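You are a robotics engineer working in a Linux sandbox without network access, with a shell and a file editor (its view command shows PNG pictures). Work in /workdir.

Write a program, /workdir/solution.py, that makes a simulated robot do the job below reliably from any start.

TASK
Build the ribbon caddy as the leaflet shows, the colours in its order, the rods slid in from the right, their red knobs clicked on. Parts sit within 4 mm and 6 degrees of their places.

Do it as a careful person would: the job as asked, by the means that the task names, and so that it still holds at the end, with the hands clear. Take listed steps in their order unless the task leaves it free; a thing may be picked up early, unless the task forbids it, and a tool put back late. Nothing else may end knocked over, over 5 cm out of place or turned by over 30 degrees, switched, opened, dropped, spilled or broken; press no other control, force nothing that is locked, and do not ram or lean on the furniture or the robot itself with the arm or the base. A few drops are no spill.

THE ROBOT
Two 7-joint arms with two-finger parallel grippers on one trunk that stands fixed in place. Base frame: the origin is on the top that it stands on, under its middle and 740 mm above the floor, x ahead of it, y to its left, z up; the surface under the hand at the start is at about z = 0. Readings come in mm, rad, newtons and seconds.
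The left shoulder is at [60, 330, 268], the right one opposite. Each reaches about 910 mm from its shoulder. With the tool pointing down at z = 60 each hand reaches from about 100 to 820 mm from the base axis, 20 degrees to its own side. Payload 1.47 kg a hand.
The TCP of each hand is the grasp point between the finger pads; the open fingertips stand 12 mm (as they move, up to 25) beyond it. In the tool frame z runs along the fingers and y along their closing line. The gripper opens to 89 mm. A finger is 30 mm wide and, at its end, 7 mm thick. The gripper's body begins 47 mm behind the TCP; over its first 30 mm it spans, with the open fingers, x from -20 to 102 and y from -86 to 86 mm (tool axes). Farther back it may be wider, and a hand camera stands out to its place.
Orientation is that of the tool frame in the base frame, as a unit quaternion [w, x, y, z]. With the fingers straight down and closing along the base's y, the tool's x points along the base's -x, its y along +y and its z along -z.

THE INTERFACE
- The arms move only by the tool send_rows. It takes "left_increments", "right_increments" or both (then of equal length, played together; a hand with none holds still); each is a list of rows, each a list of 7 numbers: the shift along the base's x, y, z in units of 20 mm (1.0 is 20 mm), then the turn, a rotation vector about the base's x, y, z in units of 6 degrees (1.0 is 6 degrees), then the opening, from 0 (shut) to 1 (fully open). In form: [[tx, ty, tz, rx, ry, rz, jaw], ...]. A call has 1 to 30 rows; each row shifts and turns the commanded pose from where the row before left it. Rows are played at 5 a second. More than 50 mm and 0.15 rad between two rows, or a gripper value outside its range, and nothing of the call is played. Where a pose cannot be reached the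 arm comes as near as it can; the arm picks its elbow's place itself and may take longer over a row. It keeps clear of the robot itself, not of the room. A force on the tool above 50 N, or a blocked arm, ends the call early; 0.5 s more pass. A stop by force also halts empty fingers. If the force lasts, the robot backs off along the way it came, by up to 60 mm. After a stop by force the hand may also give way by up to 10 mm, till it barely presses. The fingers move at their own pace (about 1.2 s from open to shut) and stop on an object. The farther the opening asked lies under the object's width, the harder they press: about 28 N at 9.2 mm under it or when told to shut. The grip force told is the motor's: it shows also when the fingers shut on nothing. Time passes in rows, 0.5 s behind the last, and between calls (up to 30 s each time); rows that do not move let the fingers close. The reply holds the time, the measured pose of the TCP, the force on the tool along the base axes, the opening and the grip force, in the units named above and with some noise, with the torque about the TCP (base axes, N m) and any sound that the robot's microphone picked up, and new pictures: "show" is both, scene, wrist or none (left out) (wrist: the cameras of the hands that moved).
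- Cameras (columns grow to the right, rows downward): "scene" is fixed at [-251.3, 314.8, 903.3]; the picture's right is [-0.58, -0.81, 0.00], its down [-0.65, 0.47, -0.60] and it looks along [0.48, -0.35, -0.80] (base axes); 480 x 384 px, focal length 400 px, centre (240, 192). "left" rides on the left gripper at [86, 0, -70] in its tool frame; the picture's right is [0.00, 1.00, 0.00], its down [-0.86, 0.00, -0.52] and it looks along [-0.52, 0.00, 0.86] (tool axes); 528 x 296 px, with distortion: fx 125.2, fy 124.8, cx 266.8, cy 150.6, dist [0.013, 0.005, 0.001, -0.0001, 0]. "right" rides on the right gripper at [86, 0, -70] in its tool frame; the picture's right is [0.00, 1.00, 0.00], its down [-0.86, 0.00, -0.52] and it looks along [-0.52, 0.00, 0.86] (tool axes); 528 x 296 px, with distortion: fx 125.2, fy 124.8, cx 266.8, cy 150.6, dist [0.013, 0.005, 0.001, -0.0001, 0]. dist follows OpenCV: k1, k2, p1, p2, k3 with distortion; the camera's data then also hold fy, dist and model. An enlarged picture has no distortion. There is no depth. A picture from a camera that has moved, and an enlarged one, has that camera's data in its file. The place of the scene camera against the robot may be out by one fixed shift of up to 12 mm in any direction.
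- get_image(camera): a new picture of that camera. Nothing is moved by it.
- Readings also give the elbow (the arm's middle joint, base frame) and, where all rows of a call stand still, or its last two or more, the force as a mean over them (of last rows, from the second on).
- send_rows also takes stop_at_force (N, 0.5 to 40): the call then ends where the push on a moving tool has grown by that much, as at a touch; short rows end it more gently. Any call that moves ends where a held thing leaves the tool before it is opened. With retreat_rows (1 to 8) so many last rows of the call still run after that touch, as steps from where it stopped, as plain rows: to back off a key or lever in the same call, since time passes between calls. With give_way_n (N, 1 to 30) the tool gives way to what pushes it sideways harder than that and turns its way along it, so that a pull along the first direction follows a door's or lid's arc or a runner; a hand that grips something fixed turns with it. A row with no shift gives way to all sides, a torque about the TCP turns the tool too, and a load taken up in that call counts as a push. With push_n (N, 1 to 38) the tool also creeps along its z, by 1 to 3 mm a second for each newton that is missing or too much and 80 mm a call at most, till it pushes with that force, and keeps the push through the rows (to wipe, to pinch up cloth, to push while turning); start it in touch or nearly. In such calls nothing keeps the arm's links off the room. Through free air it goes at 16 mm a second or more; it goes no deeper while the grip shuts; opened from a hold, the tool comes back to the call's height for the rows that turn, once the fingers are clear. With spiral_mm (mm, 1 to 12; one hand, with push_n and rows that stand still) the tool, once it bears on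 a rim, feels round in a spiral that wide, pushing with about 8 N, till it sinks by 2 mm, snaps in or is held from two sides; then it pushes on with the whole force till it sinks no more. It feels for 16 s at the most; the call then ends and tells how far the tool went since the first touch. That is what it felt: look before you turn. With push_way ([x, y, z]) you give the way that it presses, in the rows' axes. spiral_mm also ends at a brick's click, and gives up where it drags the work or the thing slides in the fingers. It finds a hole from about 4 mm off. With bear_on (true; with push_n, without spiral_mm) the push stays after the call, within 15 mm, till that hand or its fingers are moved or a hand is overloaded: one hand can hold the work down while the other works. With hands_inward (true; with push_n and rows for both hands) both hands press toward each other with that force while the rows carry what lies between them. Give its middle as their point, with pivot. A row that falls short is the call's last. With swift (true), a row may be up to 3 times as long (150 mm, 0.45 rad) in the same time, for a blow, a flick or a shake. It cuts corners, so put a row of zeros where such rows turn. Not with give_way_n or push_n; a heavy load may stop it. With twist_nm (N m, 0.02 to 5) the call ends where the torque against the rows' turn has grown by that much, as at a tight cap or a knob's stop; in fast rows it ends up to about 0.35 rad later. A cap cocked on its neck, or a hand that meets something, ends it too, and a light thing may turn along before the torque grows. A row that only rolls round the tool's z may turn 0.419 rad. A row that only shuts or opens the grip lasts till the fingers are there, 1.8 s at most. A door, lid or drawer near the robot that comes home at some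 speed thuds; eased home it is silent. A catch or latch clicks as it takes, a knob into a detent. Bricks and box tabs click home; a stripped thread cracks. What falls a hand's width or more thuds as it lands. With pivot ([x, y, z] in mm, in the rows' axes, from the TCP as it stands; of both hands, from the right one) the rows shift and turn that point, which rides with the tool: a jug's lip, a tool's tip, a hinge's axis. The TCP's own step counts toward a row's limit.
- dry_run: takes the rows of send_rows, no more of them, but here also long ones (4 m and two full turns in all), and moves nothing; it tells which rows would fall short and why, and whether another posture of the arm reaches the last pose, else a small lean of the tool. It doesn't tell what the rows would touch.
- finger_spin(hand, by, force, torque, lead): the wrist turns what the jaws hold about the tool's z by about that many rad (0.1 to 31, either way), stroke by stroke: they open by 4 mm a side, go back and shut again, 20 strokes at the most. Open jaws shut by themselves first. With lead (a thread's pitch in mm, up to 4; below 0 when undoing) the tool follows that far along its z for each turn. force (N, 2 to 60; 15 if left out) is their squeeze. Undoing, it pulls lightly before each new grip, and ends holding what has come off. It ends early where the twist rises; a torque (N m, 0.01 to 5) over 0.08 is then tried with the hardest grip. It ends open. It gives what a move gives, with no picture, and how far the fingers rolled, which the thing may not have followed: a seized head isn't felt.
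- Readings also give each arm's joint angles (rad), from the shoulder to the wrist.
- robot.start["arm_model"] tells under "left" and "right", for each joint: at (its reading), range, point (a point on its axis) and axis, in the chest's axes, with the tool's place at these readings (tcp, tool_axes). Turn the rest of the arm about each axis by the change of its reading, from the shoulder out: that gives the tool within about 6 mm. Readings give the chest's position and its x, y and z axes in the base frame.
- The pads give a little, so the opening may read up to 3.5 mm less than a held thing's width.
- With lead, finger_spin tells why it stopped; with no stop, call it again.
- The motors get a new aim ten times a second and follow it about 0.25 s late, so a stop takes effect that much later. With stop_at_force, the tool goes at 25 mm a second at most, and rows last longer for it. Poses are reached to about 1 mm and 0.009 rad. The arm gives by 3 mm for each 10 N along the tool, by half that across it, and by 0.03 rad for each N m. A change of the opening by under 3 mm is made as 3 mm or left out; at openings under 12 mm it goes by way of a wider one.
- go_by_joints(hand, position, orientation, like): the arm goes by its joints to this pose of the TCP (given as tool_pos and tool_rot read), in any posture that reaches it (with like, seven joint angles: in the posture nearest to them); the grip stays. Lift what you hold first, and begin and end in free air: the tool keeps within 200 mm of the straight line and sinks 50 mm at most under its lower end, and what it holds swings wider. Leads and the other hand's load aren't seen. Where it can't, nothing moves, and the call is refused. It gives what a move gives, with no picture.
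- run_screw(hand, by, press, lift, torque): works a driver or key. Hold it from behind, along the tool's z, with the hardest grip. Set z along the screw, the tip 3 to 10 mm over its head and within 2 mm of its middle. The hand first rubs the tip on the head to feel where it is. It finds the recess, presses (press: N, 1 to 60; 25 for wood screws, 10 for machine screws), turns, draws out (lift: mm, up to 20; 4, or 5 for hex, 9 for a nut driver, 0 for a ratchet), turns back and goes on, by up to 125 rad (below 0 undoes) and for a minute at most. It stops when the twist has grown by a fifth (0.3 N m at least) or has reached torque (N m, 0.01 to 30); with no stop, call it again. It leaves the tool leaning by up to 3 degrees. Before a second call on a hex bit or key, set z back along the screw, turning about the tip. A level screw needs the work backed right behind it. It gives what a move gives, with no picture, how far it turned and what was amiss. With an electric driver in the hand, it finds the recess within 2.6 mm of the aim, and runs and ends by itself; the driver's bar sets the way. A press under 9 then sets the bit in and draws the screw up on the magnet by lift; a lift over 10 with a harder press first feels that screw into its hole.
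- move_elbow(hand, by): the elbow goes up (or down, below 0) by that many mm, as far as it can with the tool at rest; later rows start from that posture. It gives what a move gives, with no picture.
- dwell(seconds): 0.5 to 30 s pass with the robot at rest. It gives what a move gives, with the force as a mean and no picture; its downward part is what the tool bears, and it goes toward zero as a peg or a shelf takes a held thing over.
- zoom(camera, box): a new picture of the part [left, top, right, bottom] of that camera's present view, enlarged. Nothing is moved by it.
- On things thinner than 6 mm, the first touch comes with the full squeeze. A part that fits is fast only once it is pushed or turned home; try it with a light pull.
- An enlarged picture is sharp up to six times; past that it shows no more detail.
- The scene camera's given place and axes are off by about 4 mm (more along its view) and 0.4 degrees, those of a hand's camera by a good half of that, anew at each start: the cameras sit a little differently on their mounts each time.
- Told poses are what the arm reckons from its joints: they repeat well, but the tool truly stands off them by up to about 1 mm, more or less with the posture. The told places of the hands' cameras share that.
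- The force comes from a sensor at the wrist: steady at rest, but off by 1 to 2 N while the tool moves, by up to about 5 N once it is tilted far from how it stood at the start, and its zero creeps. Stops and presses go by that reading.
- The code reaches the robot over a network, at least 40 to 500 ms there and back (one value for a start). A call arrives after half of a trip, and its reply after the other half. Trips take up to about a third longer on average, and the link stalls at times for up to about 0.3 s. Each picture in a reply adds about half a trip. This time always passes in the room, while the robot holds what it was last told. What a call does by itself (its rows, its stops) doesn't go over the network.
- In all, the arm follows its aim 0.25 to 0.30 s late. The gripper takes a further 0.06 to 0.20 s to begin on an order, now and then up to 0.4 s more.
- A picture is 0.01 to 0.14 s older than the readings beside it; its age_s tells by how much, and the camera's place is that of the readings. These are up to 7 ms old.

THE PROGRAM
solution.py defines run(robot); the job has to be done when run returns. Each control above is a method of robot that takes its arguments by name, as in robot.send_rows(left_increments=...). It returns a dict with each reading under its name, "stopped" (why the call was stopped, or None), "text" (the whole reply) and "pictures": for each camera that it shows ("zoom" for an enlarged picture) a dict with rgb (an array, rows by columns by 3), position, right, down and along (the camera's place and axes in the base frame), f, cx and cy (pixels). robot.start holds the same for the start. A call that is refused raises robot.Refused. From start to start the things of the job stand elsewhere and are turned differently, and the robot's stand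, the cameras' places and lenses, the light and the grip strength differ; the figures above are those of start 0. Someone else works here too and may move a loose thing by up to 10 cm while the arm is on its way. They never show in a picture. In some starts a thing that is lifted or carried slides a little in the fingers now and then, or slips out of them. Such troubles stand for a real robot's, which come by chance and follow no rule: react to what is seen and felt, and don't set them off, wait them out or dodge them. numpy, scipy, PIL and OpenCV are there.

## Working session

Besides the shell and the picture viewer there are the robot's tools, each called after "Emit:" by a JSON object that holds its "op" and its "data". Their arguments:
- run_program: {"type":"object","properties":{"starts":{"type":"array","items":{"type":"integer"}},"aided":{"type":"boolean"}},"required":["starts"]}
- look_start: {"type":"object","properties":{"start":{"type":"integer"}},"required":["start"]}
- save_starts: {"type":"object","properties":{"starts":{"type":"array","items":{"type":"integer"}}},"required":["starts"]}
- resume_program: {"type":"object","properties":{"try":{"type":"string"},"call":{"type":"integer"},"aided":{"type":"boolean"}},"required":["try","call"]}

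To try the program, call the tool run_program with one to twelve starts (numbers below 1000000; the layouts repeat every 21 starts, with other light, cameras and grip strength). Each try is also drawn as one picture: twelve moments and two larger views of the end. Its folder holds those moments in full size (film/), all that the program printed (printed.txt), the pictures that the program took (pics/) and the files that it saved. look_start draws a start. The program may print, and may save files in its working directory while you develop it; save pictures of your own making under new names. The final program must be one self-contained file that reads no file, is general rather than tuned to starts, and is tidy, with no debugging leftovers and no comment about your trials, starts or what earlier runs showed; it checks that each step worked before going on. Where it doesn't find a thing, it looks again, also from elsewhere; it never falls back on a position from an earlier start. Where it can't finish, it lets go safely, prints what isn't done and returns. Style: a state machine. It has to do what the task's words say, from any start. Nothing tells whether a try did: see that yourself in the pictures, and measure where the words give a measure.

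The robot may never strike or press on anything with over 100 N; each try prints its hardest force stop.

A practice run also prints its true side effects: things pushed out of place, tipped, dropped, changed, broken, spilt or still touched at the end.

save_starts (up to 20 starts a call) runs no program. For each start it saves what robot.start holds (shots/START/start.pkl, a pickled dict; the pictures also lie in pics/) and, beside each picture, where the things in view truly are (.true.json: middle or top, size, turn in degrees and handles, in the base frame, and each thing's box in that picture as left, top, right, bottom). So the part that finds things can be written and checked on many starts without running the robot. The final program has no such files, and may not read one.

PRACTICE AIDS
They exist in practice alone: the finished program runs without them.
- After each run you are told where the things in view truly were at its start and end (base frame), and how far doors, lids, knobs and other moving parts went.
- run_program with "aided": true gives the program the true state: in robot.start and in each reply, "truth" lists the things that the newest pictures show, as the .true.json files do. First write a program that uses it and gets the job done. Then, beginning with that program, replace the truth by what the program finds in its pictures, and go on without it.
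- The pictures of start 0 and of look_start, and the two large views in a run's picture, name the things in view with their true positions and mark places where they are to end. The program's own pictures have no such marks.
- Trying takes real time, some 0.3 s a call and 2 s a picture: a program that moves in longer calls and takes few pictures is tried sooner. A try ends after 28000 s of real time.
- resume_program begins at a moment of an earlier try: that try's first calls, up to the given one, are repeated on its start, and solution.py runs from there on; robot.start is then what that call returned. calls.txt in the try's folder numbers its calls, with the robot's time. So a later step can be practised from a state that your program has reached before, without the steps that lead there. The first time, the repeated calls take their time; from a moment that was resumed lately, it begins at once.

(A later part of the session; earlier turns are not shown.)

Emit:
{"op": "run_program", "data": {"starts": [0,1,2,3,5,17], "aided": true}}

```text
start 0: the program ran to its end; ended at 193 s after 107 calls; force stops 0; side effects: rc base is still touched; picture: runs/012_start0/film.png
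truly, at the start (base frame, mm): caddy base middle [270.0, -113.0, 20.0], turned -90.0 degrees; end panel middle [278.0, -393.0, 40.0], turned -28.0 degrees; slotted bar middle [420.0, 160.0, 12.0], turned -90.0 degrees; end panel middle [255.0, -435.0, 40.0], turned -28.0 degrees; slotted bar middle [455.0, -25.0, 12.0], turned 89.0 degrees; satin ribbon reel middle [317.0, 146.0, 31.0], turned 152.0 degrees; satin ribbon reel middle [118.0, 88.0, 31.0], turned -174.0 degrees; satin ribbon reel middle [275.0, 69.0, 31.0], turned 152.0 degrees; satin ribbon reel middle [108.0, 175.0, 31.0], turned -174.0 degrees; satin ribbon reel middle [359.0, 224.0, 31.0], turned 152.0 degrees; satin ribbon reel middle [123.0, 44.0, 31.0], turned -174.0 degrees; satin ribbon reel middle [296.0, 107.0, 31.0], turned 152.0 degrees; satin ribbon reel middle [113.0, 131.0, 31.0], turned -174.0 degrees; satin ribbon reel middle [338.0, 185.0, 31.0], turned 152.0 degrees; satin ribbon reel middle [128.0, 0.0, 31.0], turned -174.0 degrees; reel rod middle [402.0, -438.0, 17.0], turned -177.0 degrees
truly, at the end (base frame, mm): caddy base middle [305.0, -130.0, 20.0], turned -90.0 degrees; end panel middle [278.0, -393.0, 40.0], turned -28.0 degrees; slotted bar middle [420.0, 160.0, 12.0], turned -90.0 degrees; end panel middle [255.0, -435.0, 40.0], turned -28.0 degrees; slotted bar middle [455.0, -25.0, 12.0], turned 89.0 degrees; satin ribbon reel middle [317.0, 146.0, 31.0], turned 152.0 degrees; satin ribbon reel middle [118.0, 88.0, 31.0], turned -174.0 degrees; satin ribbon reel middle [275.0, 69.0, 31.0], turned 152.0 degrees; satin ribbon reel middle [108.0, 175.0, 31.0], turned -174.0 degrees; satin ribbon reel middle [359.0, 224.0, 31.0], turned 152.0 degrees; satin ribbon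 reel middle [123.0, 44.0, 31.0], turned -174.0 degrees; satin ribbon reel middle [296.0, 107.0, 31.0], turned 152.0 degrees; satin ribbon reel middle [113.0, 131.0, 31.0], turned -174.0 degrees; satin ribbon reel middle [338.0, 185.0, 31.0], turned 152.0 degrees; satin ribbon reel middle [128.0, 0.0, 31.0], turned -174.0 degrees; reel rod middle [402.0, -438.0, 17.0], turned -177.0 degrees
LOWER: the base stopped 3 mm short

start 1: the program ran to its end; ended at 256 s after 123 calls; force stops 0; side effects: rc end0 is still touched; picture: runs/012_start1/film.png
truly, at the start (base frame, mm): caddy base middle [213.0, 31.0, 20.0], turned -2.0 degrees; end panel middle [192.0, -198.0, 40.0], turned 28.0 degrees; slotted bar middle [386.0, 345.0, 12.0], turned 78.0 degrees; end panel middle [215.0, -240.0, 40.0], turned 28.0 degrees; slotted bar middle [465.0, 261.0, 12.0], turned 80.0 degrees; satin ribbon reel middle [303.0, 312.0, 31.0], turned 177.0 degrees; satin ribbon reel middle [169.0, 259.0, 31.0], turned 174.0 degrees; satin ribbon reel middle [298.0, 224.0, 31.0], turned 177.0 degrees; satin ribbon reel middle [178.0, 347.0, 31.0], turned 174.0 degrees; satin ribbon reel middle [308.0, 400.0, 31.0], turned 177.0 degrees; satin ribbon reel middle [164.0, 215.0, 31.0], turned 174.0 degrees; satin ribbon reel middle [301.0, 268.0, 31.0], turned 177.0 degrees; satin ribbon reel middle [174.0, 303.0, 31.0], turned 174.0 degrees; satin ribbon reel middle [305.0, 356.0, 31.0], turned 177.0 degrees; satin ribbon reel middle [160.0, 172.0, 31.0], turned 174.0 degrees; reel rod middle [392.0, -334.0, 17.0], turned 175.0 degrees
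truly, at the end (base frame, mm): caddy base middle [304.0, 20.0, 20.0], turned -90.0 degrees; end panel middle [383.0, 43.0, 279.0], turned 80.0 degrees; slotted bar middle [386.0, 345.0, 12.0], turned 78.0 degrees; end panel middle [215.0, -240.0, 40.0], turned 28.0 degrees; slotted bar middle [465.0, 261.0, 12.0], turned 80.0 degrees; satin ribbon reel middle [303.0, 312.0, 31.0], turned 177.0 degrees; satin ribbon reel middle [169.0, 259.0, 31.0], turned 174.0 degrees; satin ribbon reel middle [298.0, 224.0, 31.0], turned 177.0 degrees; satin ribbon reel middle [178.0, 347.0, 31.0], turned 174.0 degrees; satin ribbon reel middle [308.0, 400.0, 31.0], turned 177.0 degrees; satin ribbon reel middle [164.0, 215.0, 31.0], turned 174.0 degrees; satin ribbon reel middle [301.0, 268.0, 31.0], turned 177.0 degrees; satin ribbon reel middle [174.0, 303.0, 31.0], turned 174.0 degrees; satin ribbon reel middle [305.0, 356.0, 31.0], turned 177.0 degrees; satin ribbon reel middle [160.0, 172.0, 31.0], turned 174.0 degrees; reel rod middle [392.0, -334.0, 17.0], turned 175.0 degrees
CARRY: go_by_joints was refused: it found no way there; nothing moved

start 2: the program ran to its end; ended at 410 s after 245 calls; force stops 0; side effects: none; picture: runs/012_start2/film.png
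truly, at the start (base frame, mm): caddy base middle [226.0, 125.0, 20.0], turned -173.0 degrees; end panel middle [273.0, -38.0, 40.0], turned 15.0 degrees; slotted bar middle [502.0, 552.0, 12.0], turned -87.0 degrees; end panel middle [285.0, -84.0, 40.0], turned 15.0 degrees; slotted bar middle [383.0, 461.0, 12.0], turned -87.0 degrees; satin ribbon reel middle [309.0, 492.0, 31.0], turned -177.0 degrees; satin ribbon reel middle [194.0, 470.0, 31.0], turned -177.0 degrees; satin ribbon reel middle [313.0, 404.0, 31.0], turned -177.0 degrees; satin ribbon reel middle [190.0, 558.0, 31.0], turned -177.0 degrees; satin ribbon reel middle [305.0, 580.0, 31.0], turned -177.0 degrees; satin ribbon reel middle [196.0, 426.0, 31.0], turned -177.0 degrees; satin ribbon reel middle [311.0, 448.0, 31.0], turned -177.0 degrees; satin ribbon reel middle [192.0, 514.0, 31.0], turned -177.0 degrees; satin ribbon reel middle [307.0, 536.0, 31.0], turned -177.0 degrees; satin ribbon reel middle [199.0, 382.0, 31.0], turned -177.0 degrees; reel rod middle [413.0, -68.0, 17.0], turned -177.0 degrees
truly, at the end (base frame, mm): caddy base middle [260.0, 171.0, 20.0], turned -90.0 degrees; end panel middle [259.0, 280.0, 46.0], turned 1.0 degrees; slotted bar middle [502.0, 552.0, 12.0], turned -87.0 degrees; end panel middle [261.0, 62.0, 46.0], turned 0.0 degrees; slotted bar middle [383.0, 461.0, 12.0], turned -87.0 degrees; satin ribbon reel middle [309.0, 492.0, 31.0], turned 3.0 degrees; satin ribbon reel middle [190.0, 469.0, 31.0], turned 2.0 degrees; satin ribbon reel middle [313.0, 404.0, 31.0], turned 3.0 degrees; satin ribbon reel middle [187.0, 557.0, 31.0], turned 2.0 degrees; satin ribbon reel middle [304.0, 580.0, 31.0], turned -177.0 degrees; satin ribbon reel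 middle [299.0, 247.0, 51.0], turned 0.0 degrees; satin ribbon reel middle [299.0, 209.0, 51.0], turned 0.0 degrees; satin ribbon reel middle [299.0, 170.0, 51.0], turned 0.0 degrees; satin ribbon reel middle [300.0, 133.0, 51.0], turned 1.0 degrees; satin ribbon reel middle [194.0, 381.0, 31.0], turned 2.0 degrees; reel rod middle [413.0, -68.0, 17.0], turned -177.0 degrees
CHOOSE: the black reel has not been found

start 3: the program ran to its end; ended at 295 s after 167 calls; force stops 0; side effects: rc reel blue is still touched; picture: runs/012_start3/film.png
truly, at the start (base frame, mm): caddy base middle [192.0, 129.0, 20.0], turned -179.0 degrees; end panel middle [150.0, -57.0, 40.0], turned 17.0 degrees; slotted bar middle [403.0, 300.0, 12.0], turned -86.0 degrees; end panel middle [164.0, -103.0, 40.0], turned 17.0 degrees; slotted bar middle [453.0, 369.0, 12.0], turned -84.0 degrees; satin ribbon reel middle [330.0, 384.0, 31.0], turned 173.0 degrees; satin ribbon reel middle [241.0, 400.0, 31.0], turned 177.0 degrees; satin ribbon reel middle [320.0, 297.0, 31.0], turned 173.0 degrees; satin ribbon reel middle [245.0, 488.0, 31.0], turned 177.0 degrees; satin ribbon reel middle [341.0, 472.0, 31.0], turned 173.0 degrees; satin ribbon reel middle [239.0, 356.0, 31.0], turned 177.0 degrees; satin ribbon reel middle [325.0, 341.0, 31.0], turned 173.0 degrees; satin ribbon reel middle [243.0, 444.0, 31.0], turned 177.0 degrees; satin ribbon reel middle [335.0, 428.0, 31.0], turned 173.0 degrees; satin ribbon reel middle [237.0, 312.0, 31.0], turned 177.0 degrees; reel rod middle [394.0, -121.0, 17.0], turned -167.0 degrees
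truly, at the end (base frame, mm): caddy base middle [260.0, 127.0, 20.0], turned -105.0 degrees; end panel middle [288.0, 232.0, 46.0], turned -15.0 degrees; slotted bar middle [403.0, 300.0, 12.0], turned -86.0 degrees; end panel middle [232.0, 22.0, 46.0], turned -15.0 degrees; slotted bar middle [453.0, 369.0, 12.0], turned -84.0 degrees; satin ribbon reel middle [330.0, 384.0, 31.0], turned 173.0 degrees; satin ribbon reel middle [242.0, 400.0, 31.0], turned -2.0 degrees; satin ribbon reel middle [320.0, 297.0, 31.0], turned 173.0 degrees; satin ribbon reel middle [246.0, 488.0, 31.0], turned -4.0 degrees; satin ribbon reel middle [341.0, 472.0, 31.0], turned 173.0 degrees; satin ribbon reel middle [239.0, 347.0, 134.0], turned -10.0 degrees; satin ribbon reel middle [325.0, 341.0, 31.0], turned 173.0 degrees; satin ribbon reel middle [244.0, 444.0, 31.0], turned -3.0 degrees; satin ribbon reel middle [335.0, 428.0, 31.0], turned 173.0 degrees; satin ribbon reel middle [239.0, 312.0, 31.0], turned -2.0 degrees; reel rod middle [394.0, -121.0, 17.0], turned -167.0 degrees
CARRY: go_by_joints was refused: it found no way there; nothing moved

start 5: the program ran to its end; ended at 254 s after 138 calls; force stops 0; side effects: rc end1 is still touched; picture: runs/012_start5/film.png
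truly, at the start (base frame, mm): caddy base middle [251.0, 76.0, 20.0], turned 109.0 degrees; end panel middle [215.0, -158.0, 40.0], turned 10.0 degrees; slotted bar middle [441.0, 339.0, 12.0], turned -91.0 degrees; end panel middle [223.0, -206.0, 40.0], turned 10.0 degrees; slotted bar middle [470.0, 360.0, 12.0], turned -90.0 degrees; satin ribbon reel middle [341.0, 405.0, 31.0], turned -175.0 degrees; satin ribbon reel middle [207.0, 362.0, 31.0], turned -174.0 degrees; satin ribbon reel middle [349.0, 318.0, 31.0], turned -175.0 degrees; satin ribbon reel middle [198.0, 450.0, 31.0], turned -174.0 degrees; satin ribbon reel middle [334.0, 493.0, 31.0], turned -175.0 degrees; satin ribbon reel middle [211.0, 319.0, 31.0], turned -174.0 degrees; satin ribbon reel middle [345.0, 362.0, 31.0], turned -175.0 degrees; satin ribbon reel middle [202.0, 406.0, 31.0], turned -174.0 degrees; satin ribbon reel middle [337.0, 449.0, 31.0], turned -175.0 degrees; satin ribbon reel middle [216.0, 275.0, 31.0], turned -174.0 degrees; reel rod middle [463.0, -188.0, 17.0], turned -167.0 degrees
truly, at the end (base frame, mm): caddy base middle [291.0, 51.0, 20.0], turned -90.0 degrees; end panel middle [291.0, 160.0, 46.0], turned 0.0 degrees; slotted bar middle [441.0, 339.0, 12.0], turned -91.0 degrees; end panel middle [415.0, -51.0, 241.0], turned 68.0 degrees; slotted bar middle [470.0, 360.0, 12.0], turned -90.0 degrees; satin ribbon reel middle [341.0, 405.0, 31.0], turned -175.0 degrees; satin ribbon reel middle [207.0, 362.0, 31.0], turned -174.0 degrees; satin ribbon reel middle [349.0, 318.0, 31.0], turned -175.0 degrees; satin ribbon reel middle [198.0, 450.0, 31.0], turned -174.0 degrees; satin ribbon reel middle [334.0, 493.0, 31.0], turned -175.0 degrees;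 satin ribbon reel middle [211.0, 319.0, 31.0], turned -174.0 degrees; satin ribbon reel middle [345.0, 362.0, 31.0], turned -175.0 degrees; satin ribbon reel middle [202.0, 406.0, 31.0], turned -174.0 degrees; satin ribbon reel middle [337.0, 449.0, 31.0], turned -175.0 degrees; satin ribbon reel middle [216.0, 275.0, 31.0], turned -174.0 degrees; reel rod middle [463.0, -188.0, 17.0], turned -167.0 degrees
CARRY: go_by_joints was refused: it found no way there; nothing moved

start 17: the program ran to its end; ended at 334 s after 206 calls; force stops 0; side effects: rc reel pink is still touched; picture: runs/012_start17/film.png
truly, at the start (base frame, mm): caddy base middle [286.0, -133.0, 20.0], turned -94.0 degrees; end panel middle [294.0, -355.0, 40.0], turned -15.0 degrees; slotted bar middle [418.0, 209.0, 12.0], turned -94.0 degrees; end panel middle [282.0, -402.0, 40.0], turned -15.0 degrees; slotted bar middle [483.0, 172.0, 12.0], turned 95.0 degrees; satin ribbon reel middle [324.0, 214.0, 31.0], turned 160.0 degrees; satin ribbon reel middle [193.0, 209.0, 31.0], turned 178.0 degrees; satin ribbon reel middle [294.0, 131.0, 31.0], turned 160.0 degrees; satin ribbon reel middle [196.0, 297.0, 31.0], turned 178.0 degrees; satin ribbon reel middle [354.0, 297.0, 31.0], turned 160.0 degrees; satin ribbon reel middle [191.0, 165.0, 31.0], turned 178.0 degrees; satin ribbon reel middle [309.0, 173.0, 31.0], turned 160.0 degrees; satin ribbon reel middle [194.0, 253.0, 31.0], turned 178.0 degrees; satin ribbon reel middle [339.0, 255.0, 31.0], turned 160.0 degrees; satin ribbon reel middle [189.0, 121.0, 31.0], turned 178.0 degrees; reel rod middle [426.0, -370.0, 17.0], turned 180.0 degrees
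truly, at the end (base frame, mm): caddy base middle [286.0, -133.0, 20.0], turned -94.0 degrees; end panel middle [294.0, -25.0, 46.0], turned -4.0 degrees; slotted bar middle [418.0, 209.0, 12.0], turned -94.0 degrees; end panel middle [277.0, -242.0, 46.0], turned -5.0 degrees; slotted bar middle [483.0, 172.0, 12.0], turned 95.0 degrees; satin ribbon reel middle [324.0, 214.0, 31.0], turned -23.0 degrees; satin ribbon reel middle [191.0, 209.0, 31.0], turned -3.0 degrees; satin ribbon reel middle [294.0, 131.0, 31.0], turned -20.0 degrees; satin ribbon reel middle [195.0, 297.0, 31.0], turned -3.0 degrees; satin ribbon reel middle [354.0, 297.0, 31.0], turned 170.0 degrees; satin ribbon reel middle [330.0, -60.0, 51.0], turned -5.0 degrees; satin ribbon reel middle [327.0, -98.0, 51.0], turned 3.0 degrees; satin ribbon reel middle [427.0, 93.0, 175.0], turned -39.0 degrees; satin ribbon reel middle [339.0, 255.0, 31.0], turned 165.0 degrees; satin ribbon reel middle [186.0, 121.0, 31.0], turned -3.0 degrees; reel rod middle [426.0, -370.0, 17.0], turned 180.0 degrees
CARRY: go_by_joints was refused: it found no way there; nothing moved
```

```bash
cd /workdir; for d in runs/012_*; do echo $d; grep -e '!!' -e TEXT -e REFUSED -e END $d/log.txt | cut -c1-250; done
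```

```text
runs/012_start0
  !! LOWER the base stopped 3 mm short
END 107 192.9 missing ['left panel', 'right panel', 'blue reel', 'purple reel', 'pink reel', 'white reel', 'black reel', 'red reel', 'orange reel', 'yellow reel', 'green reel', 'teal reel', 'back rod', 'front rod', 'back knob', 'front knob', 'back ba
runs/012_start1
   REFUSED go_by_joints it found no way there; nothing moved
  !! CARRY go_by_joints was refused: it found no way there; nothing moved
END 123 255.0 missing ['left panel', 'right panel', 'blue reel', 'purple reel', 'pink reel', 'white reel', 'black reel', 'red reel', 'orange reel', 'yellow reel', 'green reel', 'teal reel', 'back rod', 'front rod', 'back knob', 'front knob', 'back ba
runs/012_start17
   REFUSED go_by_joints it found no way there; nothing moved
  !! CARRY go_by_joints was refused: it found no way there; nothing moved
END 206 334.3 missing ['pink reel', 'white reel', 'black reel', 'red reel', 'orange reel', 'yellow reel', 'green reel', 'teal reel', 'back rod', 'front rod', 'back knob', 'front knob', 'back bar', 'front bar']
runs/012_start2
  !! CHOOSE the black reel has not been found
END 245 409.6 missing ['black reel', 'red reel', 'orange reel', 'yellow reel', 'green reel', 'teal reel', 'back rod', 'front rod', 'back knob', 'front knob', 'back bar', 'front bar']
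runs/012_start3
   REFUSED go_by_joints it found no way there; nothing moved
  !! CARRY go_by_joints was refused: it found no way there; nothing moved
END 167 294.6 missing ['blue reel', 'purple reel', 'pink reel', 'white reel', 'black reel', 'red reel', 'orange reel', 'yellow reel', 'green reel', 'teal reel', 'back rod', 'front rod', 'back knob', 'front knob', 'back bar', 'front bar']
runs/012_start5
   REFUSED go_by_joints it found no way there; nothing moved
  !! CARRY go_by_joints was refused: it found no way there; nothing moved
END 138 253.9 missing ['right panel', 'blue reel', 'purple reel', 'pink reel', 'white reel', 'black reel', 'red reel', 'orange reel', 'yellow reel', 'green reel', 'teal reel', 'back rod', 'front rod', 'back knob', 'front knob', 'back bar', 'front bar
```

```bash
cd /workdir && wc -l src/* dev/*.py && cat build.py
```

```text
    98 src/10_geom.py
   146 src/20_kin.py
   143 src/30_shapes.py
   239 src/40_view.py
    94 src/45_find.py
   144 src/50_arm.py
   121 src/55_room.py
    99 src/60_parts.py
   171 src/65_eyes.py
   127 src/70_plan.py
   222 src/80_job.py
    37 dev/collect.py
    10 dev/common.py
    32 dev/e1.py
    18 dev/e2.py
   115 dev/fake.py
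   133 dev/hand0.py
    22 dev/kin0.py
     4 dev/ld.py
    40 dev/lib0.py
    22 dev/meas.py
    27 dev/off.py
     4 dev/rv.py
  1604 dev/sol.py
   110 dev/trace.py
  3782 total
import glob,sys
s=''.join(open(f).read() for f in sorted(glob.glob('/workdir/src/*.py')))
open('/workdir/dev/sol.py','w').write(s)
if len(sys.argv)>1:
    if sys.argv[1]!='final': s+='\n\n'+'\n\n'.join(open(f).read() for f in sys.argv[1:])
    open('/workdir/solution.py','w').write(s.rstrip()+'\n')
```

```bash
cd /workdir && cat src/00*.py src/10_geom.py src/20_kin.py src/30_shapes.py
```

```text
import enum
import functools
import itertools

import cv2
import numpy as np
from scipy import ndimage
from scipy.linalg import block_diag
from scipy.spatial import ConvexHull
from scipy.spatial.transform import Rotation

# ---------------------------------------------------------------------------
# Poses: 4 x 4 matrices, in mm; angles in degrees unless they are joint angles
# ---------------------------------------------------------------------------

X, Y, Z = np.eye(3)


def shift(x, y=None, z=0.0):
    """A pure shift, from a vector or from its components."""
    pose = np.eye(4)
    pose[:3, 3] = x if y is None else (x, y, z)
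    return pose


def spin(rotvec):
    """A pure turn, from a rotation vector in rad."""
    pose = np.eye(4)
    pose[:3, :3] = cv2.Rodrigues(np.asarray(rotvec, float))[0]
    return pose


def turn(axis, degrees):
    return spin(axis * np.radians(degrees))


def flat_pose(x, y, yaw, z=0.0):
    return shift(x, y, z) @ turn(Z, yaw)


def inverse(pose):
    back = np.eye(4)
    back[:3, :3] = pose[:3, :3].T
    back[:3, 3] = -pose[:3, :3].T @ pose[:3, 3]
    return back


def apply(pose, points):
    return np.asarray(points, float) @ pose[:3, :3].T + pose[:3, 3]


def place(pose):
    return pose[:3, 3].copy()


def rotvec_between(start, end):
    """The turn from one pose to another, about the base axes, in rad."""
    return Rotation.from_matrix(end[:3, :3] @ start[:3, :3].T).as_rotvec()


def angle_between(start, end):
    return np.degrees(np.linalg.norm(rotvec_between(start, end)))


def distance(start, end):
    return np.linalg.norm(end[:3, 3] - start[:3, 3])


def between(start, end, share):
    """The pose at this share of the straight way from one pose to another."""
    pose = spin(share * rotvec_between(start, end)) @ start
    pose[:3, 3] = place(start) + share * (place(end) - place(start))
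    return pose


def heading(vector):
    return np.degrees(np.arctan2(vector[1], vector[0]))


def wrap(degrees, period=360.0):
    return (degrees + period / 2) % period - period / 2


def unit(vector):
    vector = np.asarray(vector, float)
    return vector / np.maximum(np.linalg.norm(vector, axis=-1, keepdims=True), 1e-9)


def tool_down(x, y, z, yaw):
    """The fingers straight down, with the camera's side towards yaw."""
    return flat_pose(x, y, yaw, z) @ turn(X, 180)


def slant(tool):
    """How far the fingers point from straight down."""
    return np.degrees(np.arccos(np.clip(-tool[2, 2], -1, 1)))


# ---------------------------------------------------------------------------
# The shape and the kinematics of an arm
# ---------------------------------------------------------------------------

FULL_OPENING = 88.9
CAMERA_BALL = np.array([(94.0, 0, -85, 25)])


def fingertip(width):
    """How far the fingertips stand beyond the TCP at this opening."""
    return float(np.interp(width, [0, 15, 29, 45, 59, 75, 89], [24.2, 24.8, 24.6, 23.3, 21.0, 17.0, 11.7]))


def ball_row(start, end, radius, count):
    """Balls (x, y, z, radius) evenly along a line."""
    return np.c_[np.linspace(start, end, count), np.full(count, float(radius))]


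def finger_balls(width):
    """The two pads and the ribs behind them as balls in the tool frame."""
    tip, rows = fingertip(width), []
    for side in (-1, 1):
        pad, rib = side * (width / 2 + 3.3), side * (width / 2 + 6.5)
        rows += [ball_row((x, pad, tip - 3.3), (x, pad, tip - 38), 3.3, 6) for x in (-12, -4, 4, 12)]
        rows += [ball_row((x, rib, tip - 14), (x, rib, tip - 44), 6.5, 5) for x in (-3, 3)]
    return np.vstack(rows)


def body_balls(width):
    """The rest of the gripper, with its camera, as balls in the tool frame."""
    tip = fingertip(width)
    rows = [ball_row((3, -30, -71), (3, 30, -71), 27, 3), ball_row((0, -18, -108), (0, 18, -108), 36, 2),
            ball_row((0, 0, -150), (0, 0, -258), 44, 4), CAMERA_BALL, [(60, 0, -110, 14), (-42, 0, -102, 27)]]
    rows += [ball_row((0, side * (width / 2 + 15.5), tip - 50), (0, side * (44 + 0.37 * width), tip - 72), 11, 3)
             for side in (-1, 1)]
    return np.vstack(rows)


def hand_balls(width):
    tip = fingertip(width)
    return np.vstack([body_balls(width), [(0, side * (width / 2 + 4), tip - 18, 22) for side in (-1, 1)]])


def moved_balls(pose, balls):
    return np.c_[apply(pose, balls[:, :3]), balls[:, 3]]


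def ball_gap(first, second):
    """The least room between two sets of balls."""
    apart = np.linalg.norm(first[:, None, :3] - second[None, :, :3], axis=2)
    return float((apart - first[:, None, 3] - second[None, :, 3]).min())


# The right arm's links with all joints at zero, from its shoulder: {joints before it: balls}. The left is its mirror.
LINK_BALLS = {
    0: np.vstack([ball_row((0, 0, -240), (0, 0, 0), 50, 8), [(0, 0, -285, 70), (-70, 0, -235, 28)]]),
    1: ball_row((0, 35, 0), (0, 70, 0), 52, 2),
    2: np.vstack([ball_row((0, 80, 45), (0, 60, 115), 52, 3), ball_row((0, 15, 130), (0, 0, 200), 52, 3)]),
    3: np.vstack([ball_row((10, 0, 235), (52, 0, 293), 50, 3), ball_row((52, -35, 293), (52, -68, 293), 48, 2)]),
    4: np.vstack([ball_row((35, -75, 325), (-15, -40, 390), 48, 3), ball_row((-25, -10, 410), (-25, 0, 480), 45, 3)]),
    5: np.vstack([ball_row((-25, -15, 520), (-25, -65, 635), 42, 4), [(-25, 0, 635, 44)]]),
    6: np.array([(-63.0, 0, 635, 46)]),
}
POST_BALLS = np.vstack([ball_row((0, 0, 20), (0, 0, 60), 48, 2), ball_row((50, 0, 92), (-75, 0, 92), 30, 5),
                        ball_row((-8, 0, 120), (-140, 0, 800), 26, 24)])


class Kinematics:
    """Where an arm's links are at given joint angles, and which angles reach a pose."""

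    WRIST_SEEDS = ((0.0, 1.2), (1.3, 1.0), (-1.3, 1.0), (0.0, -0.7))

    def __init__(self, model, chest):
        self.zero = np.array(model["at"])
        self.limits = np.array(model["range"])
        self.points = np.array(model["point"]) + chest
        self.axes = unit(model["axis"])
        self.shoulder = self.points[0]
        self.tool = shift(np.array(model["tcp"]) + chest)
        self.tool[:3, :3] = Rotation.from_matrix(np.array(model["tool_axes"]).T).as_matrix()
        upright = self.frames(np.zeros(7))
        mirror = np.array([1, np.sign(self.axes[0, 2]), 1, 1])
        self.links = {joint: moved_balls(inverse(upright[joint]) @ shift(self.shoulder), balls * mirror)
                      for joint, balls in LINK_BALLS.items()}

    def frames(self, joints):
        """How each link has moved from the model's posture, from the foot to the hand."""
        frames = [np.eye(4)]
        for point, axis, angle in zip(self.points, self.axes, joints - self.zero):
            step = spin(axis * angle)
            step[:3, 3] = point - step[:3, :3] @ point
            frames.append(frames[-1] @ step)
        return frames

    def tool_pose(self, joints):
        return self.frames(joints)[7] @ self.tool

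    def balls(self, joints):
        """The balls of each link, and the tool's pose."""
        frames = self.frames(joints)
        return [moved_balls(frames[joint], balls) for joint, balls in self.links.items()], frames[7] @ self.tool

    def postures(self, pose, swivel=0.0):
        """Joint angles that reach the pose well within their limits, with the third joint at swivel."""
        wrist = apply(pose, (0, 0, -247)) - self.shoulder
        if np.linalg.norm(wrist) > 720:
            return
        found = []
        for roll, pitch in self.WRIST_SEEDS:
            joints = np.array([np.radians(heading(wrist)) * self.axes[0, 2], 0, swivel, 2.0, roll, pitch, 0])
            frames = self.frames(joints)
            across, wanted = (frames[7] @ self.tool)[:3, 1], pose[:3, 1]
            joints[6] = np.arctan2(np.cross(across, wanted) @ frames[6][:3, :3] @ self.axes[6], across @ wanted)
            joints = self._converge(joints, pose)
            if joints is None:
                continue
            joints[::2] = wrap(joints[::2], 2 * np.pi)
            if self.is_easy(joints) and all(np.abs(joints - other).max() > 0.1 for other in found):
                found.append(joints)
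                yield joints

    def follow(self, joints, pose):
        """The joint angles after a short straight move from these to the pose, or None."""
        after = self._converge(joints, pose)
        return after if after is not None and self.is_easy(after) and np.abs(after - joints).max() < 1.3 else None

    def is_easy(self, joints):
        """Whether no joint is near a limit and the elbow is not stretched."""
        return np.minimum(joints - self.limits[:, 0], self.limits[:, 1] - joints).min() > 0.08 and joints[3] > 0.65

    def _converge(self, joints, pose):
        for _ in range(30):
            frames = np.array(self.frames(joints))
            tool = frames[7] @ self.tool
            error = np.r_[(place(pose) - place(tool)) / 300, rotvec_between(tool, pose)]
            if np.abs(error).max() < 5e-4:
                return joints
            axes = np.einsum("nij,nj->ni", frames[:7, :3, :3], self.axes)
            points = np.einsum("nij,nj->ni", frames[:7, :3, :3], self.points) + frames[:7, :3, 3]
            jacobian = np.c_[np.cross(axes, place(tool) - points) / 300, axes].T
            jacobian[:, 2] = 0
            step = jacobian.T @ np.linalg.solve(jacobian @ jacobian.T + 1e-4 * np.eye(6), error)
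            joints = joints + step * min(1.0, 0.5 / np.abs(step).max())
        return None


# ---------------------------------------------------------------------------
# Shapes: unions of convex solids
# ---------------------------------------------------------------------------

def block(xs, ys, zs):
    return np.array(list(itertools.product(xs, ys, zs)), float)


def plate(outline, half):
    """A convex outline of (y, z) points, given thickness along x."""
    return np.array([(x, y, z) for y, z in outline for x in (-half, half)], float)


def lathe(profile, sides=32):
    """A convex profile of (x, radius) points, turned about x."""
    angles = np.linspace(0, 2 * np.pi, sides, endpoint=False)
    return np.array([(x, radius * np.cos(a), radius * np.sin(a)) for x, radius in profile for a in angles])


class Shape:
    """Convex solids, with points along their edges for fitting and boxes for keeping clear."""

    def __init__(self, solids, spacing=4.0):
        self.corners = np.vstack(solids)
        self.low, self.high = self.corners.min(0), self.corners.max(0)
        self.middle = (self.low + self.high) / 2
        self.radius = np.linalg.norm(self.corners - self.middle, axis=1).max()
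        self.boxes = np.array([(solid.min(0), solid.max(0)) for solid in solids])
        self.planes, edges = [], []
        for solid in solids:
            hull = ConvexHull(solid)
            self.planes.append(np.unique(hull.equations.round(6), axis=0))
            edges += self._edge_points(hull, spacing)
        self.points, self.tangents, self.first_faces, self.second_faces = np.array(edges).transpose(1, 0, 2)
        spread = self.points[np.unique((self.points / 12).round(), axis=0, return_index=True)[1]]
        scatter = np.random.default_rng(0).uniform(self.low, self.high, (2000, 3))
        self.inner = scatter[self.holds(scatter)][:250]
        self.balls = np.c_[spread, np.full(len(spread), 3.0)]

    @staticmethod
    def _edge_points(hull, spacing):
        edges = []
        for face, neighbours in enumerate(hull.neighbors):
            for corner, neighbour in enumerate(neighbours):
                normals = hull.equations[[face, neighbour], :3]
                if face < neighbour and normals[0] @ normals[1] < 0.99999:
                    start, end = hull.points[np.delete(hull.simplices[face], corner)]
                    count = max(1, round(np.linalg.norm(end - start) / spacing))
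                    edges += [(start + (end - start) * (k + 0.5) / count, unit(end - start), *normals)
                              for k in range(count)]
        return edges

    def hit(self, eye, points):
        """At what share of the way from the eye to each point the line of sight enters the shape, or infinity."""
        rays = points - eye
        share = np.full(len(points), np.inf)
        near = np.linalg.norm(np.cross(unit(rays), self.middle - eye), axis=1) < self.radius
        for planes in self.planes if near.any() else ():
            slope = rays[near] @ planes[:, :3].T + 1e-12
            cross = -(planes[:, :3] @ eye + planes[:, 3]) / slope
            enter, leave = np.where(slope < 0, cross, 0).max(1), np.where(slope > 0, cross, np.inf).min(1)
            share[near] = np.minimum(share[near], np.where(enter < leave, enter, np.inf))
        return share

    def holds(self, points):
        """Which points lie inside the shape."""
        return np.any([(points @ planes[:, :3].T + planes[:, 3] <= 0).all(-1) for planes in self.planes], axis=0)

    def gaps(self, points):
        """How far each point is from the nearest box, below zero inside one."""
        beyond = np.maximum(self.boxes[:, 0] - points[:, None], points[:, None] - self.boxes[:, 1])
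        return (np.linalg.norm(np.maximum(beyond, 0), axis=2) + np.minimum(beyond.max(2), 0)).min(1)


@functools.cache
def gripper_shape(width):
    """What the gripper hides from a camera, a little enlarged, in the tool frame."""
    tip, inner = fingertip(width), width / 2 - 1.5
    solids = [np.vstack([block((-24, 33), (-54, 54), (-46,)), block((-45, 45), (-54, 54), (-290,))])]
    for side in (-1, 1):
        solids += [block((-18, 18), (side * inner, side * (inner + 10)), (tip + 1.5, tip - 42)),
                   block((-13, 13), (side * inner, side * (inner + 17)), (tip - 7, tip - 42)),
                   np.vstack([block((-18, 18), (side * inner, side * (inner + 20)), (tip - 39,)),
                              block((-18, 18), (side * 5, side * (58 + 0.37 * width)), (tip - 70,))])]
    return Shape(solids + [block((74, 114), (-18, 18), (-105, -82))], 500)


def panel_solids():
    arch = ((68.2, 31), (62, 54), (50, 64), (18, 68))
    tab = ((72, 0), (74, 2), (74.4, 30.2), (73, 31.7))
    ear = ((85.6, 20), (85.6, 30.2), (87, 31.7), (94, 31.7), (94, 20))
    solids = [plate([(side * y, z) for y, z in half for side in (-1, 1)], 6) for half in (arch, tab)]
    for side in (-1, 1):
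        solids += [block((-6, 6), (side * 70, side * 94), (12.3, 24)), plate([(side * y, z) for y, z in ear], 6)]
    return solids


# Each part is drawn as it sits in the caddy: x to the right, y to the back, z up.
ROW = 39.0
BASE = Shape([block((-133, 133), (-95, 95), (4, 24))]
             + [block((-93, 93), (row - half, row + half), (23, top))
                for row in (-ROW, ROW) for half, top in ((27, 34), (21, 40))], 6)
PANEL = Shape(panel_solids(), 3)
REEL = Shape([lathe([(-11, 27), (-9, 27)], 48), lathe([(-10, 25), (10, 25)], 48), lathe([(9, 27), (11, 27)], 48)])
ROD = Shape([lathe([(-245, 3), (-238, 4.75), (1, 4.75)], 24), lathe([(0, 12), (15, 12), (20, 9)], 24)], 3)
KNOB = Shape([lathe([(0, 10), (-3, 12), (-17, 12), (-22, 8.5)])], 2)
BAR = Shape([block((-128, 128), (-5, 5), (8, 24))]
            + [block(xs, (-5, 5), (0, 9)) for xs in ((-128, -115.7), (-102.3, 102.3), (115.7, 128))], 3)

# What else stands on the table. A holder is drawn about the part that lies in it.
TRAY = Shape([block((-22, 22), (-27, 27), (-31, -17.5)), block((-22, 22), (-21, 21), (-31, -11.5))], 50)
PANEL_RACK = Shape([block((-24, 24), (-54, 54), (-6, 12))], 50)
ROD_RACK = Shape([block((-196, -26), (-28, 28), (-17, 6))], 50)
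LEAFLET = Shape([block((25 * step - 5, 230), (-235, 235), (0, 45 * step + 45)) for step in range(6)], 500)
COLUMN = Shape([lathe([(0, 66), (16, 66)], 16), lathe([(0, 54), (320, 54)], 16)], 500)
POST = Shape([lathe([(0, 56), (125, 60)], 16)], 500)
BEYOND_TABLE = Shape([block((-300, 900), (-400, 400), (0, 300))], 500)


class Thing:
    """Something of known shape and colour, with the pose where it is believed to be."""

    def __init__(self, name, shape, colour=None, pose=None):
        self.name, self.shape, self.colour, self.pose = name, shape, colour, pose

    def corners(self):
        return apply(self.pose, block(*zip(self.shape.low, self.shape.high)))

    def middle(self):
        return apply(self.pose, self.shape.middle)

    def lowest(self):
        return apply(self.pose, self.shape.corners)[:, 2].min()

    def hit(self, eye, points):
        back = inverse(self.pose)
        return self.shape.hit(apply(back, eye), apply(back, points))

    def gap(self, balls):
        """The least room between these balls and the thing."""
        return float((self.shape.gaps(apply(inverse(self.pose), balls[:, :3])) - balls[:, 3]).min())

cat: 'src/00*.py': No such file or directory
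```

```bash
cd /workdir && cat src/50_arm.py src/55_room.py
```

```text
# ---------------------------------------------------------------------------
# The robot: readings, moves and pictures
# ---------------------------------------------------------------------------

class Setback(Exception):
    """A step did not work; the state machine decides what to do about it."""


class Lost(Setback):
    """A part is not where it was believed to be."""

    def __init__(self, part, how):
        super().__init__(f"the {part.name} {how}")
        self.part = part


class Arm:
    """One arm with its gripper and its camera."""

    def __init__(self, robot, side):
        start = robot.start
        self.robot, self.side = robot, side
        self.kinematics = Kinematics(start["arm_model"][side], np.round(start["chest position"]))
        self.outward = np.sign(self.kinematics.shoulder[1])
        x, y, _ = self.kinematics.shoulder + (150, self.outward * 280, 0)
        self.parked = next(self.kinematics.postures(tool_down(x, y, 360, self.outward * 90)))
        self.other = None
        self.load = None
        self._read(start)
        self.opening = self.width
        self.lens = start["pictures"][side]
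        self.picture_size = np.array(self.lens["rgb"].shape[1::-1], float)
        self.told_mount = inverse(self.pose) @ camera_pose(self.lens)
        self.mount = Offset(Offset.MOUNT)
        self.table_tint = TABLE_TINT

    def _read(self, reply):
        w, x, y, z = reply[self.side + "_tool_rot"]
        self.pose = shift(reply[self.side + "_tool_pos"])
        self.pose[:3, :3] = Rotation.from_quat([x, y, z, w]).as_matrix()
        self.joints = np.array(reply[self.side + "_joint angles"])
        self.width = reply[self.side + "_width"]
        self.force = np.array(reply[self.side + "_contact_force"])
        self.moment = np.array(reply[self.side + "_moment"])
        if self.load:
            self.load.pose = self.pose @ self.load.in_hand

    def call(self, control, **arguments):
        """Use a control of the robot and take the readings of both arms from its reply."""
        try:
            reply = getattr(self.robot, control)(**arguments)
        except self.robot.Refused as refusal:
            raise Setback(f"{control} was refused: {refusal}") from refusal
        self._read(reply)
        self.other._read(reply)
        for arm in (self, self.other):
            if arm.load and arm.width < arm.load.grip.width - 5:
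                part, arm.load = arm.load, None
                raise Lost(part, "slipped out of the fingers")
        return reply

    def gripper(self):
        return Thing("gripper", gripper_shape(round(self.width)), pose=self.pose)

    def rest(self, seconds=0.5):
        return self.call("dwell", seconds=seconds)

    def rows_to(self, target, speed, count=1):
        """At least count equal rows along the straight line to the target."""
        way, rotvec = place(target) - place(self.pose), rotvec_between(self.pose, target)
        count = max(count, np.linalg.norm(way) / (speed / 5), np.linalg.norm(rotvec) / 0.06)
        count = int(min(np.ceil(count), 28))
        return [[*(way / count / 20).tolist(), *(np.degrees(rotvec) / count / 6).tolist(), self._jaw()]] * count

    def still_rows(self, count):
        return [[0.0] * 6 + [self._jaw()]] * count

    def _jaw(self):
        return float(np.clip(self.opening / FULL_OPENING, 0, 1))

    def play(self, rows, **options):
        return self.call("send_rows", **{self.side + "_increments": rows}, **options)

    def glide(self, target, speed=100.0, **options):
        """Go straight to the target; tells why the move was stopped, or None."""
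        return self.play(self.rows_to(target, speed) + self.still_rows(2), **options)["stopped"]

    def move(self, target, speed=100.0):
        """Go straight to the target through free air."""
        stopped = self.glide(target, speed)
        if stopped or distance(self.pose, target) > 3 or angle_between(self.pose, target) > 2:
            raise Setback(f"the {self.side} hand did not get there: {stopped or 'out of reach'}")

    def settle(self, target):
        """Go straight to the target through free air and take out what error remains."""
        self.move(target, 60.0)
        for _ in range(3):
            if distance(self.pose, target) < 0.3 and angle_between(self.pose, target) < 0.15:
                return
            self.glide(between(self.pose, target, 0.7))

    def feel(self, target, force, speed=15.0):
        """Go towards the target till the tool meets this force; tells by how far it stopped short."""
        way = unit(place(target) - place(self.pose))
        self.glide(target, speed, stop_at_force=force)
        return float((place(target) - place(self.pose)) @ way)

    def can_glide(self, target):
        rows = {self.side + "_increments": self.rows_to(target, 100.0)}
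        return "fall short" not in self.robot.dry_run(**rows)["text"]

    def set_opening(self, width):
        self.opening = width
        self.play(self.still_rows(4))

    def swing(self, joints):
        """Go to a posture along the straight line between joint angles."""
        pieces = int(np.abs(joints - self.joints)[:6].max() / 1.3) + 1
        for posture in np.linspace(self.joints, joints, pieces + 1)[1:]:
            pose = self.kinematics.tool_pose(posture)
            x, y, z, w = Rotation.from_matrix(pose[:3, :3]).as_quat().tolist()
            stopped = self.call("go_by_joints", hand=self.side, position=place(pose).tolist(),
                                orientation=[w, x, y, z], like=posture.tolist())["stopped"]
            if stopped:
                raise Setback(stopped)

    def pixels(self, points, pose):
        """Roughly where the hand's camera would show these points, with the tool at this pose."""
        local = apply(inverse(pose @ self.told_mount), np.atleast_2d(points))
        return self.lens["f"] * local[:, :2] / np.maximum(local[:, 2:], 10) + (self.lens["cx"], self.lens["cy"])

    def look(self, points, border=1.15, offset=None):
        """A picture from the hand's camera, enlarged as far as it still shows all these points."""
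        pixels, size = self.pixels(points, self.pose), self.picture_size
        low, high = np.clip(pixels.min(0), 0, size), np.clip(pixels.max(0), 0, size)
        half = size / 2 * np.clip(border * ((high - low) / size).max(), 1 / 6, 0.9)
        middle = np.clip((low + high) / 2, half, size - half)
        try:
            reply = self.robot.zoom(camera=self.side, box=np.r_[middle - half, middle + half].tolist())
        except self.robot.Refused as refusal:
            raise Setback(f"zoom was refused: {refusal}") from refusal
        return View(reply["pictures"]["zoom"], self, offset)


# ---------------------------------------------------------------------------
# Keeping clear: which postures are free, and the ways between them
# ---------------------------------------------------------------------------

class Room:
    """The two arms and what stands on the table."""

    SWIVELS = (0.0, 0.5, -0.5)
    TRAVEL_GAP = 14.0

    def __init__(self, robot):
        self.left, self.right = self.arms = Arm(robot, "left"), Arm(robot, "right")
        self.left.other, self.right.other = self.right, self.left
        self.things = []

    def known(self):
        return [thing for thing in self.things if thing.pose is not None]

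    def gap(self, balls, spare=(), table=True):
        """The least room between the balls and the table or what stands on it, other than the spared things."""
        least = (balls[:, 2] - balls[:, 3]).min() if table else 100.0
        for thing in self.known():
            if thing not in (*spare, self.left.load, self.right.load):
                if (np.linalg.norm(balls[:, :3] - thing.middle(), axis=1) - balls[:, 3]).min() < (
                        least + thing.shape.radius):
                    least = min(least, thing.gap(balls))
        return least

    def hand_fits(self, pose, width, spare=(), may_touch=False):
        """Whether the hand has room to work at this pose."""
        return (self.gap(moved_balls(pose, body_balls(width)), spare) > 5
                and self.gap(moved_balls(pose, finger_balls(width)), spare) > (-5 if may_touch else 0.3))

    @staticmethod
    def arm_balls(arm, joints):
        """The balls of the links, and those of the hand with what it holds."""
        links, tool = arm.kinematics.balls(joints)
        hand = hand_balls(arm.width)
        if arm.load:
            hand = np.vstack([hand, moved_balls(arm.load.in_hand, arm.load.shape.balls)])
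        return links, moved_balls(tool, hand)

    def own_slack(self, arm, joints):
        """The room to spare between the arm and itself, the post and the things on the table."""
        links, hand = self.arm_balls(arm, joints)
        forearm = np.vstack(links[4:])
        camera = moved_balls(arm.kinematics.tool_pose(joints), CAMERA_BALL)
        fixed = np.vstack([POST_BALLS, arm.other.kinematics.links[0]])
        return min(ball_gap(hand, np.vstack(links[:4])) - 15, ball_gap(np.vstack(links[5:]), np.vstack(links[:2])) - 15,
                   ball_gap(camera, forearm) - 15, ball_gap(np.vstack([*links[2:], hand]), fixed) - 20,
                   self.gap(forearm) - 25)

    def mutual_slack(self, arm, joints, other_joints):
        """The room to spare between the two arms."""
        links, hand = self.arm_balls(arm, joints)
        other_links, other_hand = self.arm_balls(arm.other, other_joints)
        return ball_gap(np.vstack([*links[1:], hand]), np.vstack([*other_links[1:], other_hand])) - 25

    def slack(self, arm, joints):
        """The room to spare all round, were the arm to pass through this posture at speed."""
        return min(self.gap(self.arm_balls(arm, joints)[1]) - self.TRAVEL_GAP, self.own_slack(arm, joints),
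                   self.mutual_slack(arm, joints, arm.other.joints))

    def reach(self, arm, poses):
        """Postures in which the arm can pass straight through these poses, or None."""
        kinematics = arm.kinematics
        for swivel in self.SWIVELS:
            for joints in kinematics.postures(poses[-1], swivel):
                postures = []
                for pose in poses[::-1]:
                    joints = kinematics.follow(joints, pose)
                    if joints is None or min(self.own_slack(arm, joints),
                                             self.mutual_slack(arm, joints, arm.other.parked)) < 3:
                        break
                    postures.insert(0, joints)
                else:
                    return postures
        return None

    def route(self, arm, goal):
        """Postures that lead to the goal along free straight lines between joint angles, or None."""
        kinematics, start = arm.kinematics, arm.joints
        stops = [start, goal]
        for joints in (start, goal):
            stops.append(kinematics.follow(joints, shift(0, 0, 110) @ kinematics.tool_pose(joints)))
        stops += [np.r_[joints[0], -0.45, 0, 2.1, 0, 1.5, joints[6]] for joints in (start, goal)]
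        least = min(0.0, self.slack(arm, start) - 3)

        @functools.cache
        def is_open(first, second):
            if stops[first] is None or stops[second] is None:
                return False
            count = int((np.abs(stops[second] - stops[first]) * (14, 14, 14, 14, 9, 9, 5)).max()) + 2
            return all(self.slack(arm, joints) > least for joints in np.linspace(stops[second], stops[first], count))

        for way in ((), (2,), (3,), (2, 3), (4,), (5,), (4, 5), (2, 5), (4, 3), (2, 4, 5), (4, 5, 3), (2, 4, 5, 3)):
            if all(is_open(*leg) for leg in itertools.pairwise((0, *way, 1))):
                return [stops[stop] for stop in (*way, 1)]
        return None

    def travel(self, arm, goal, then=()):
        """Go to a posture; the other arm first leaves if it is in the way of that or of the postures to come."""
        apart = all(self.mutual_slack(arm, joints, arm.other.joints) > 0 for joints in (goal, *then))
        route = self.route(arm, goal) if apart else None
        if route is None and not arm.other.load:
            self.park(arm.other)
            route = self.route(arm, goal)
        self.drive(arm, route)

    def park(self, arm):
        self.drive(arm, self.route(arm, arm.parked))

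    @staticmethod
    def drive(arm, route):
        if route is None:
            raise Setback(f"there is no free way for the {arm.side} arm")
        for joints in route:
            if np.abs(joints - arm.joints).max() > 0.02:
                arm.swing(joints)
```

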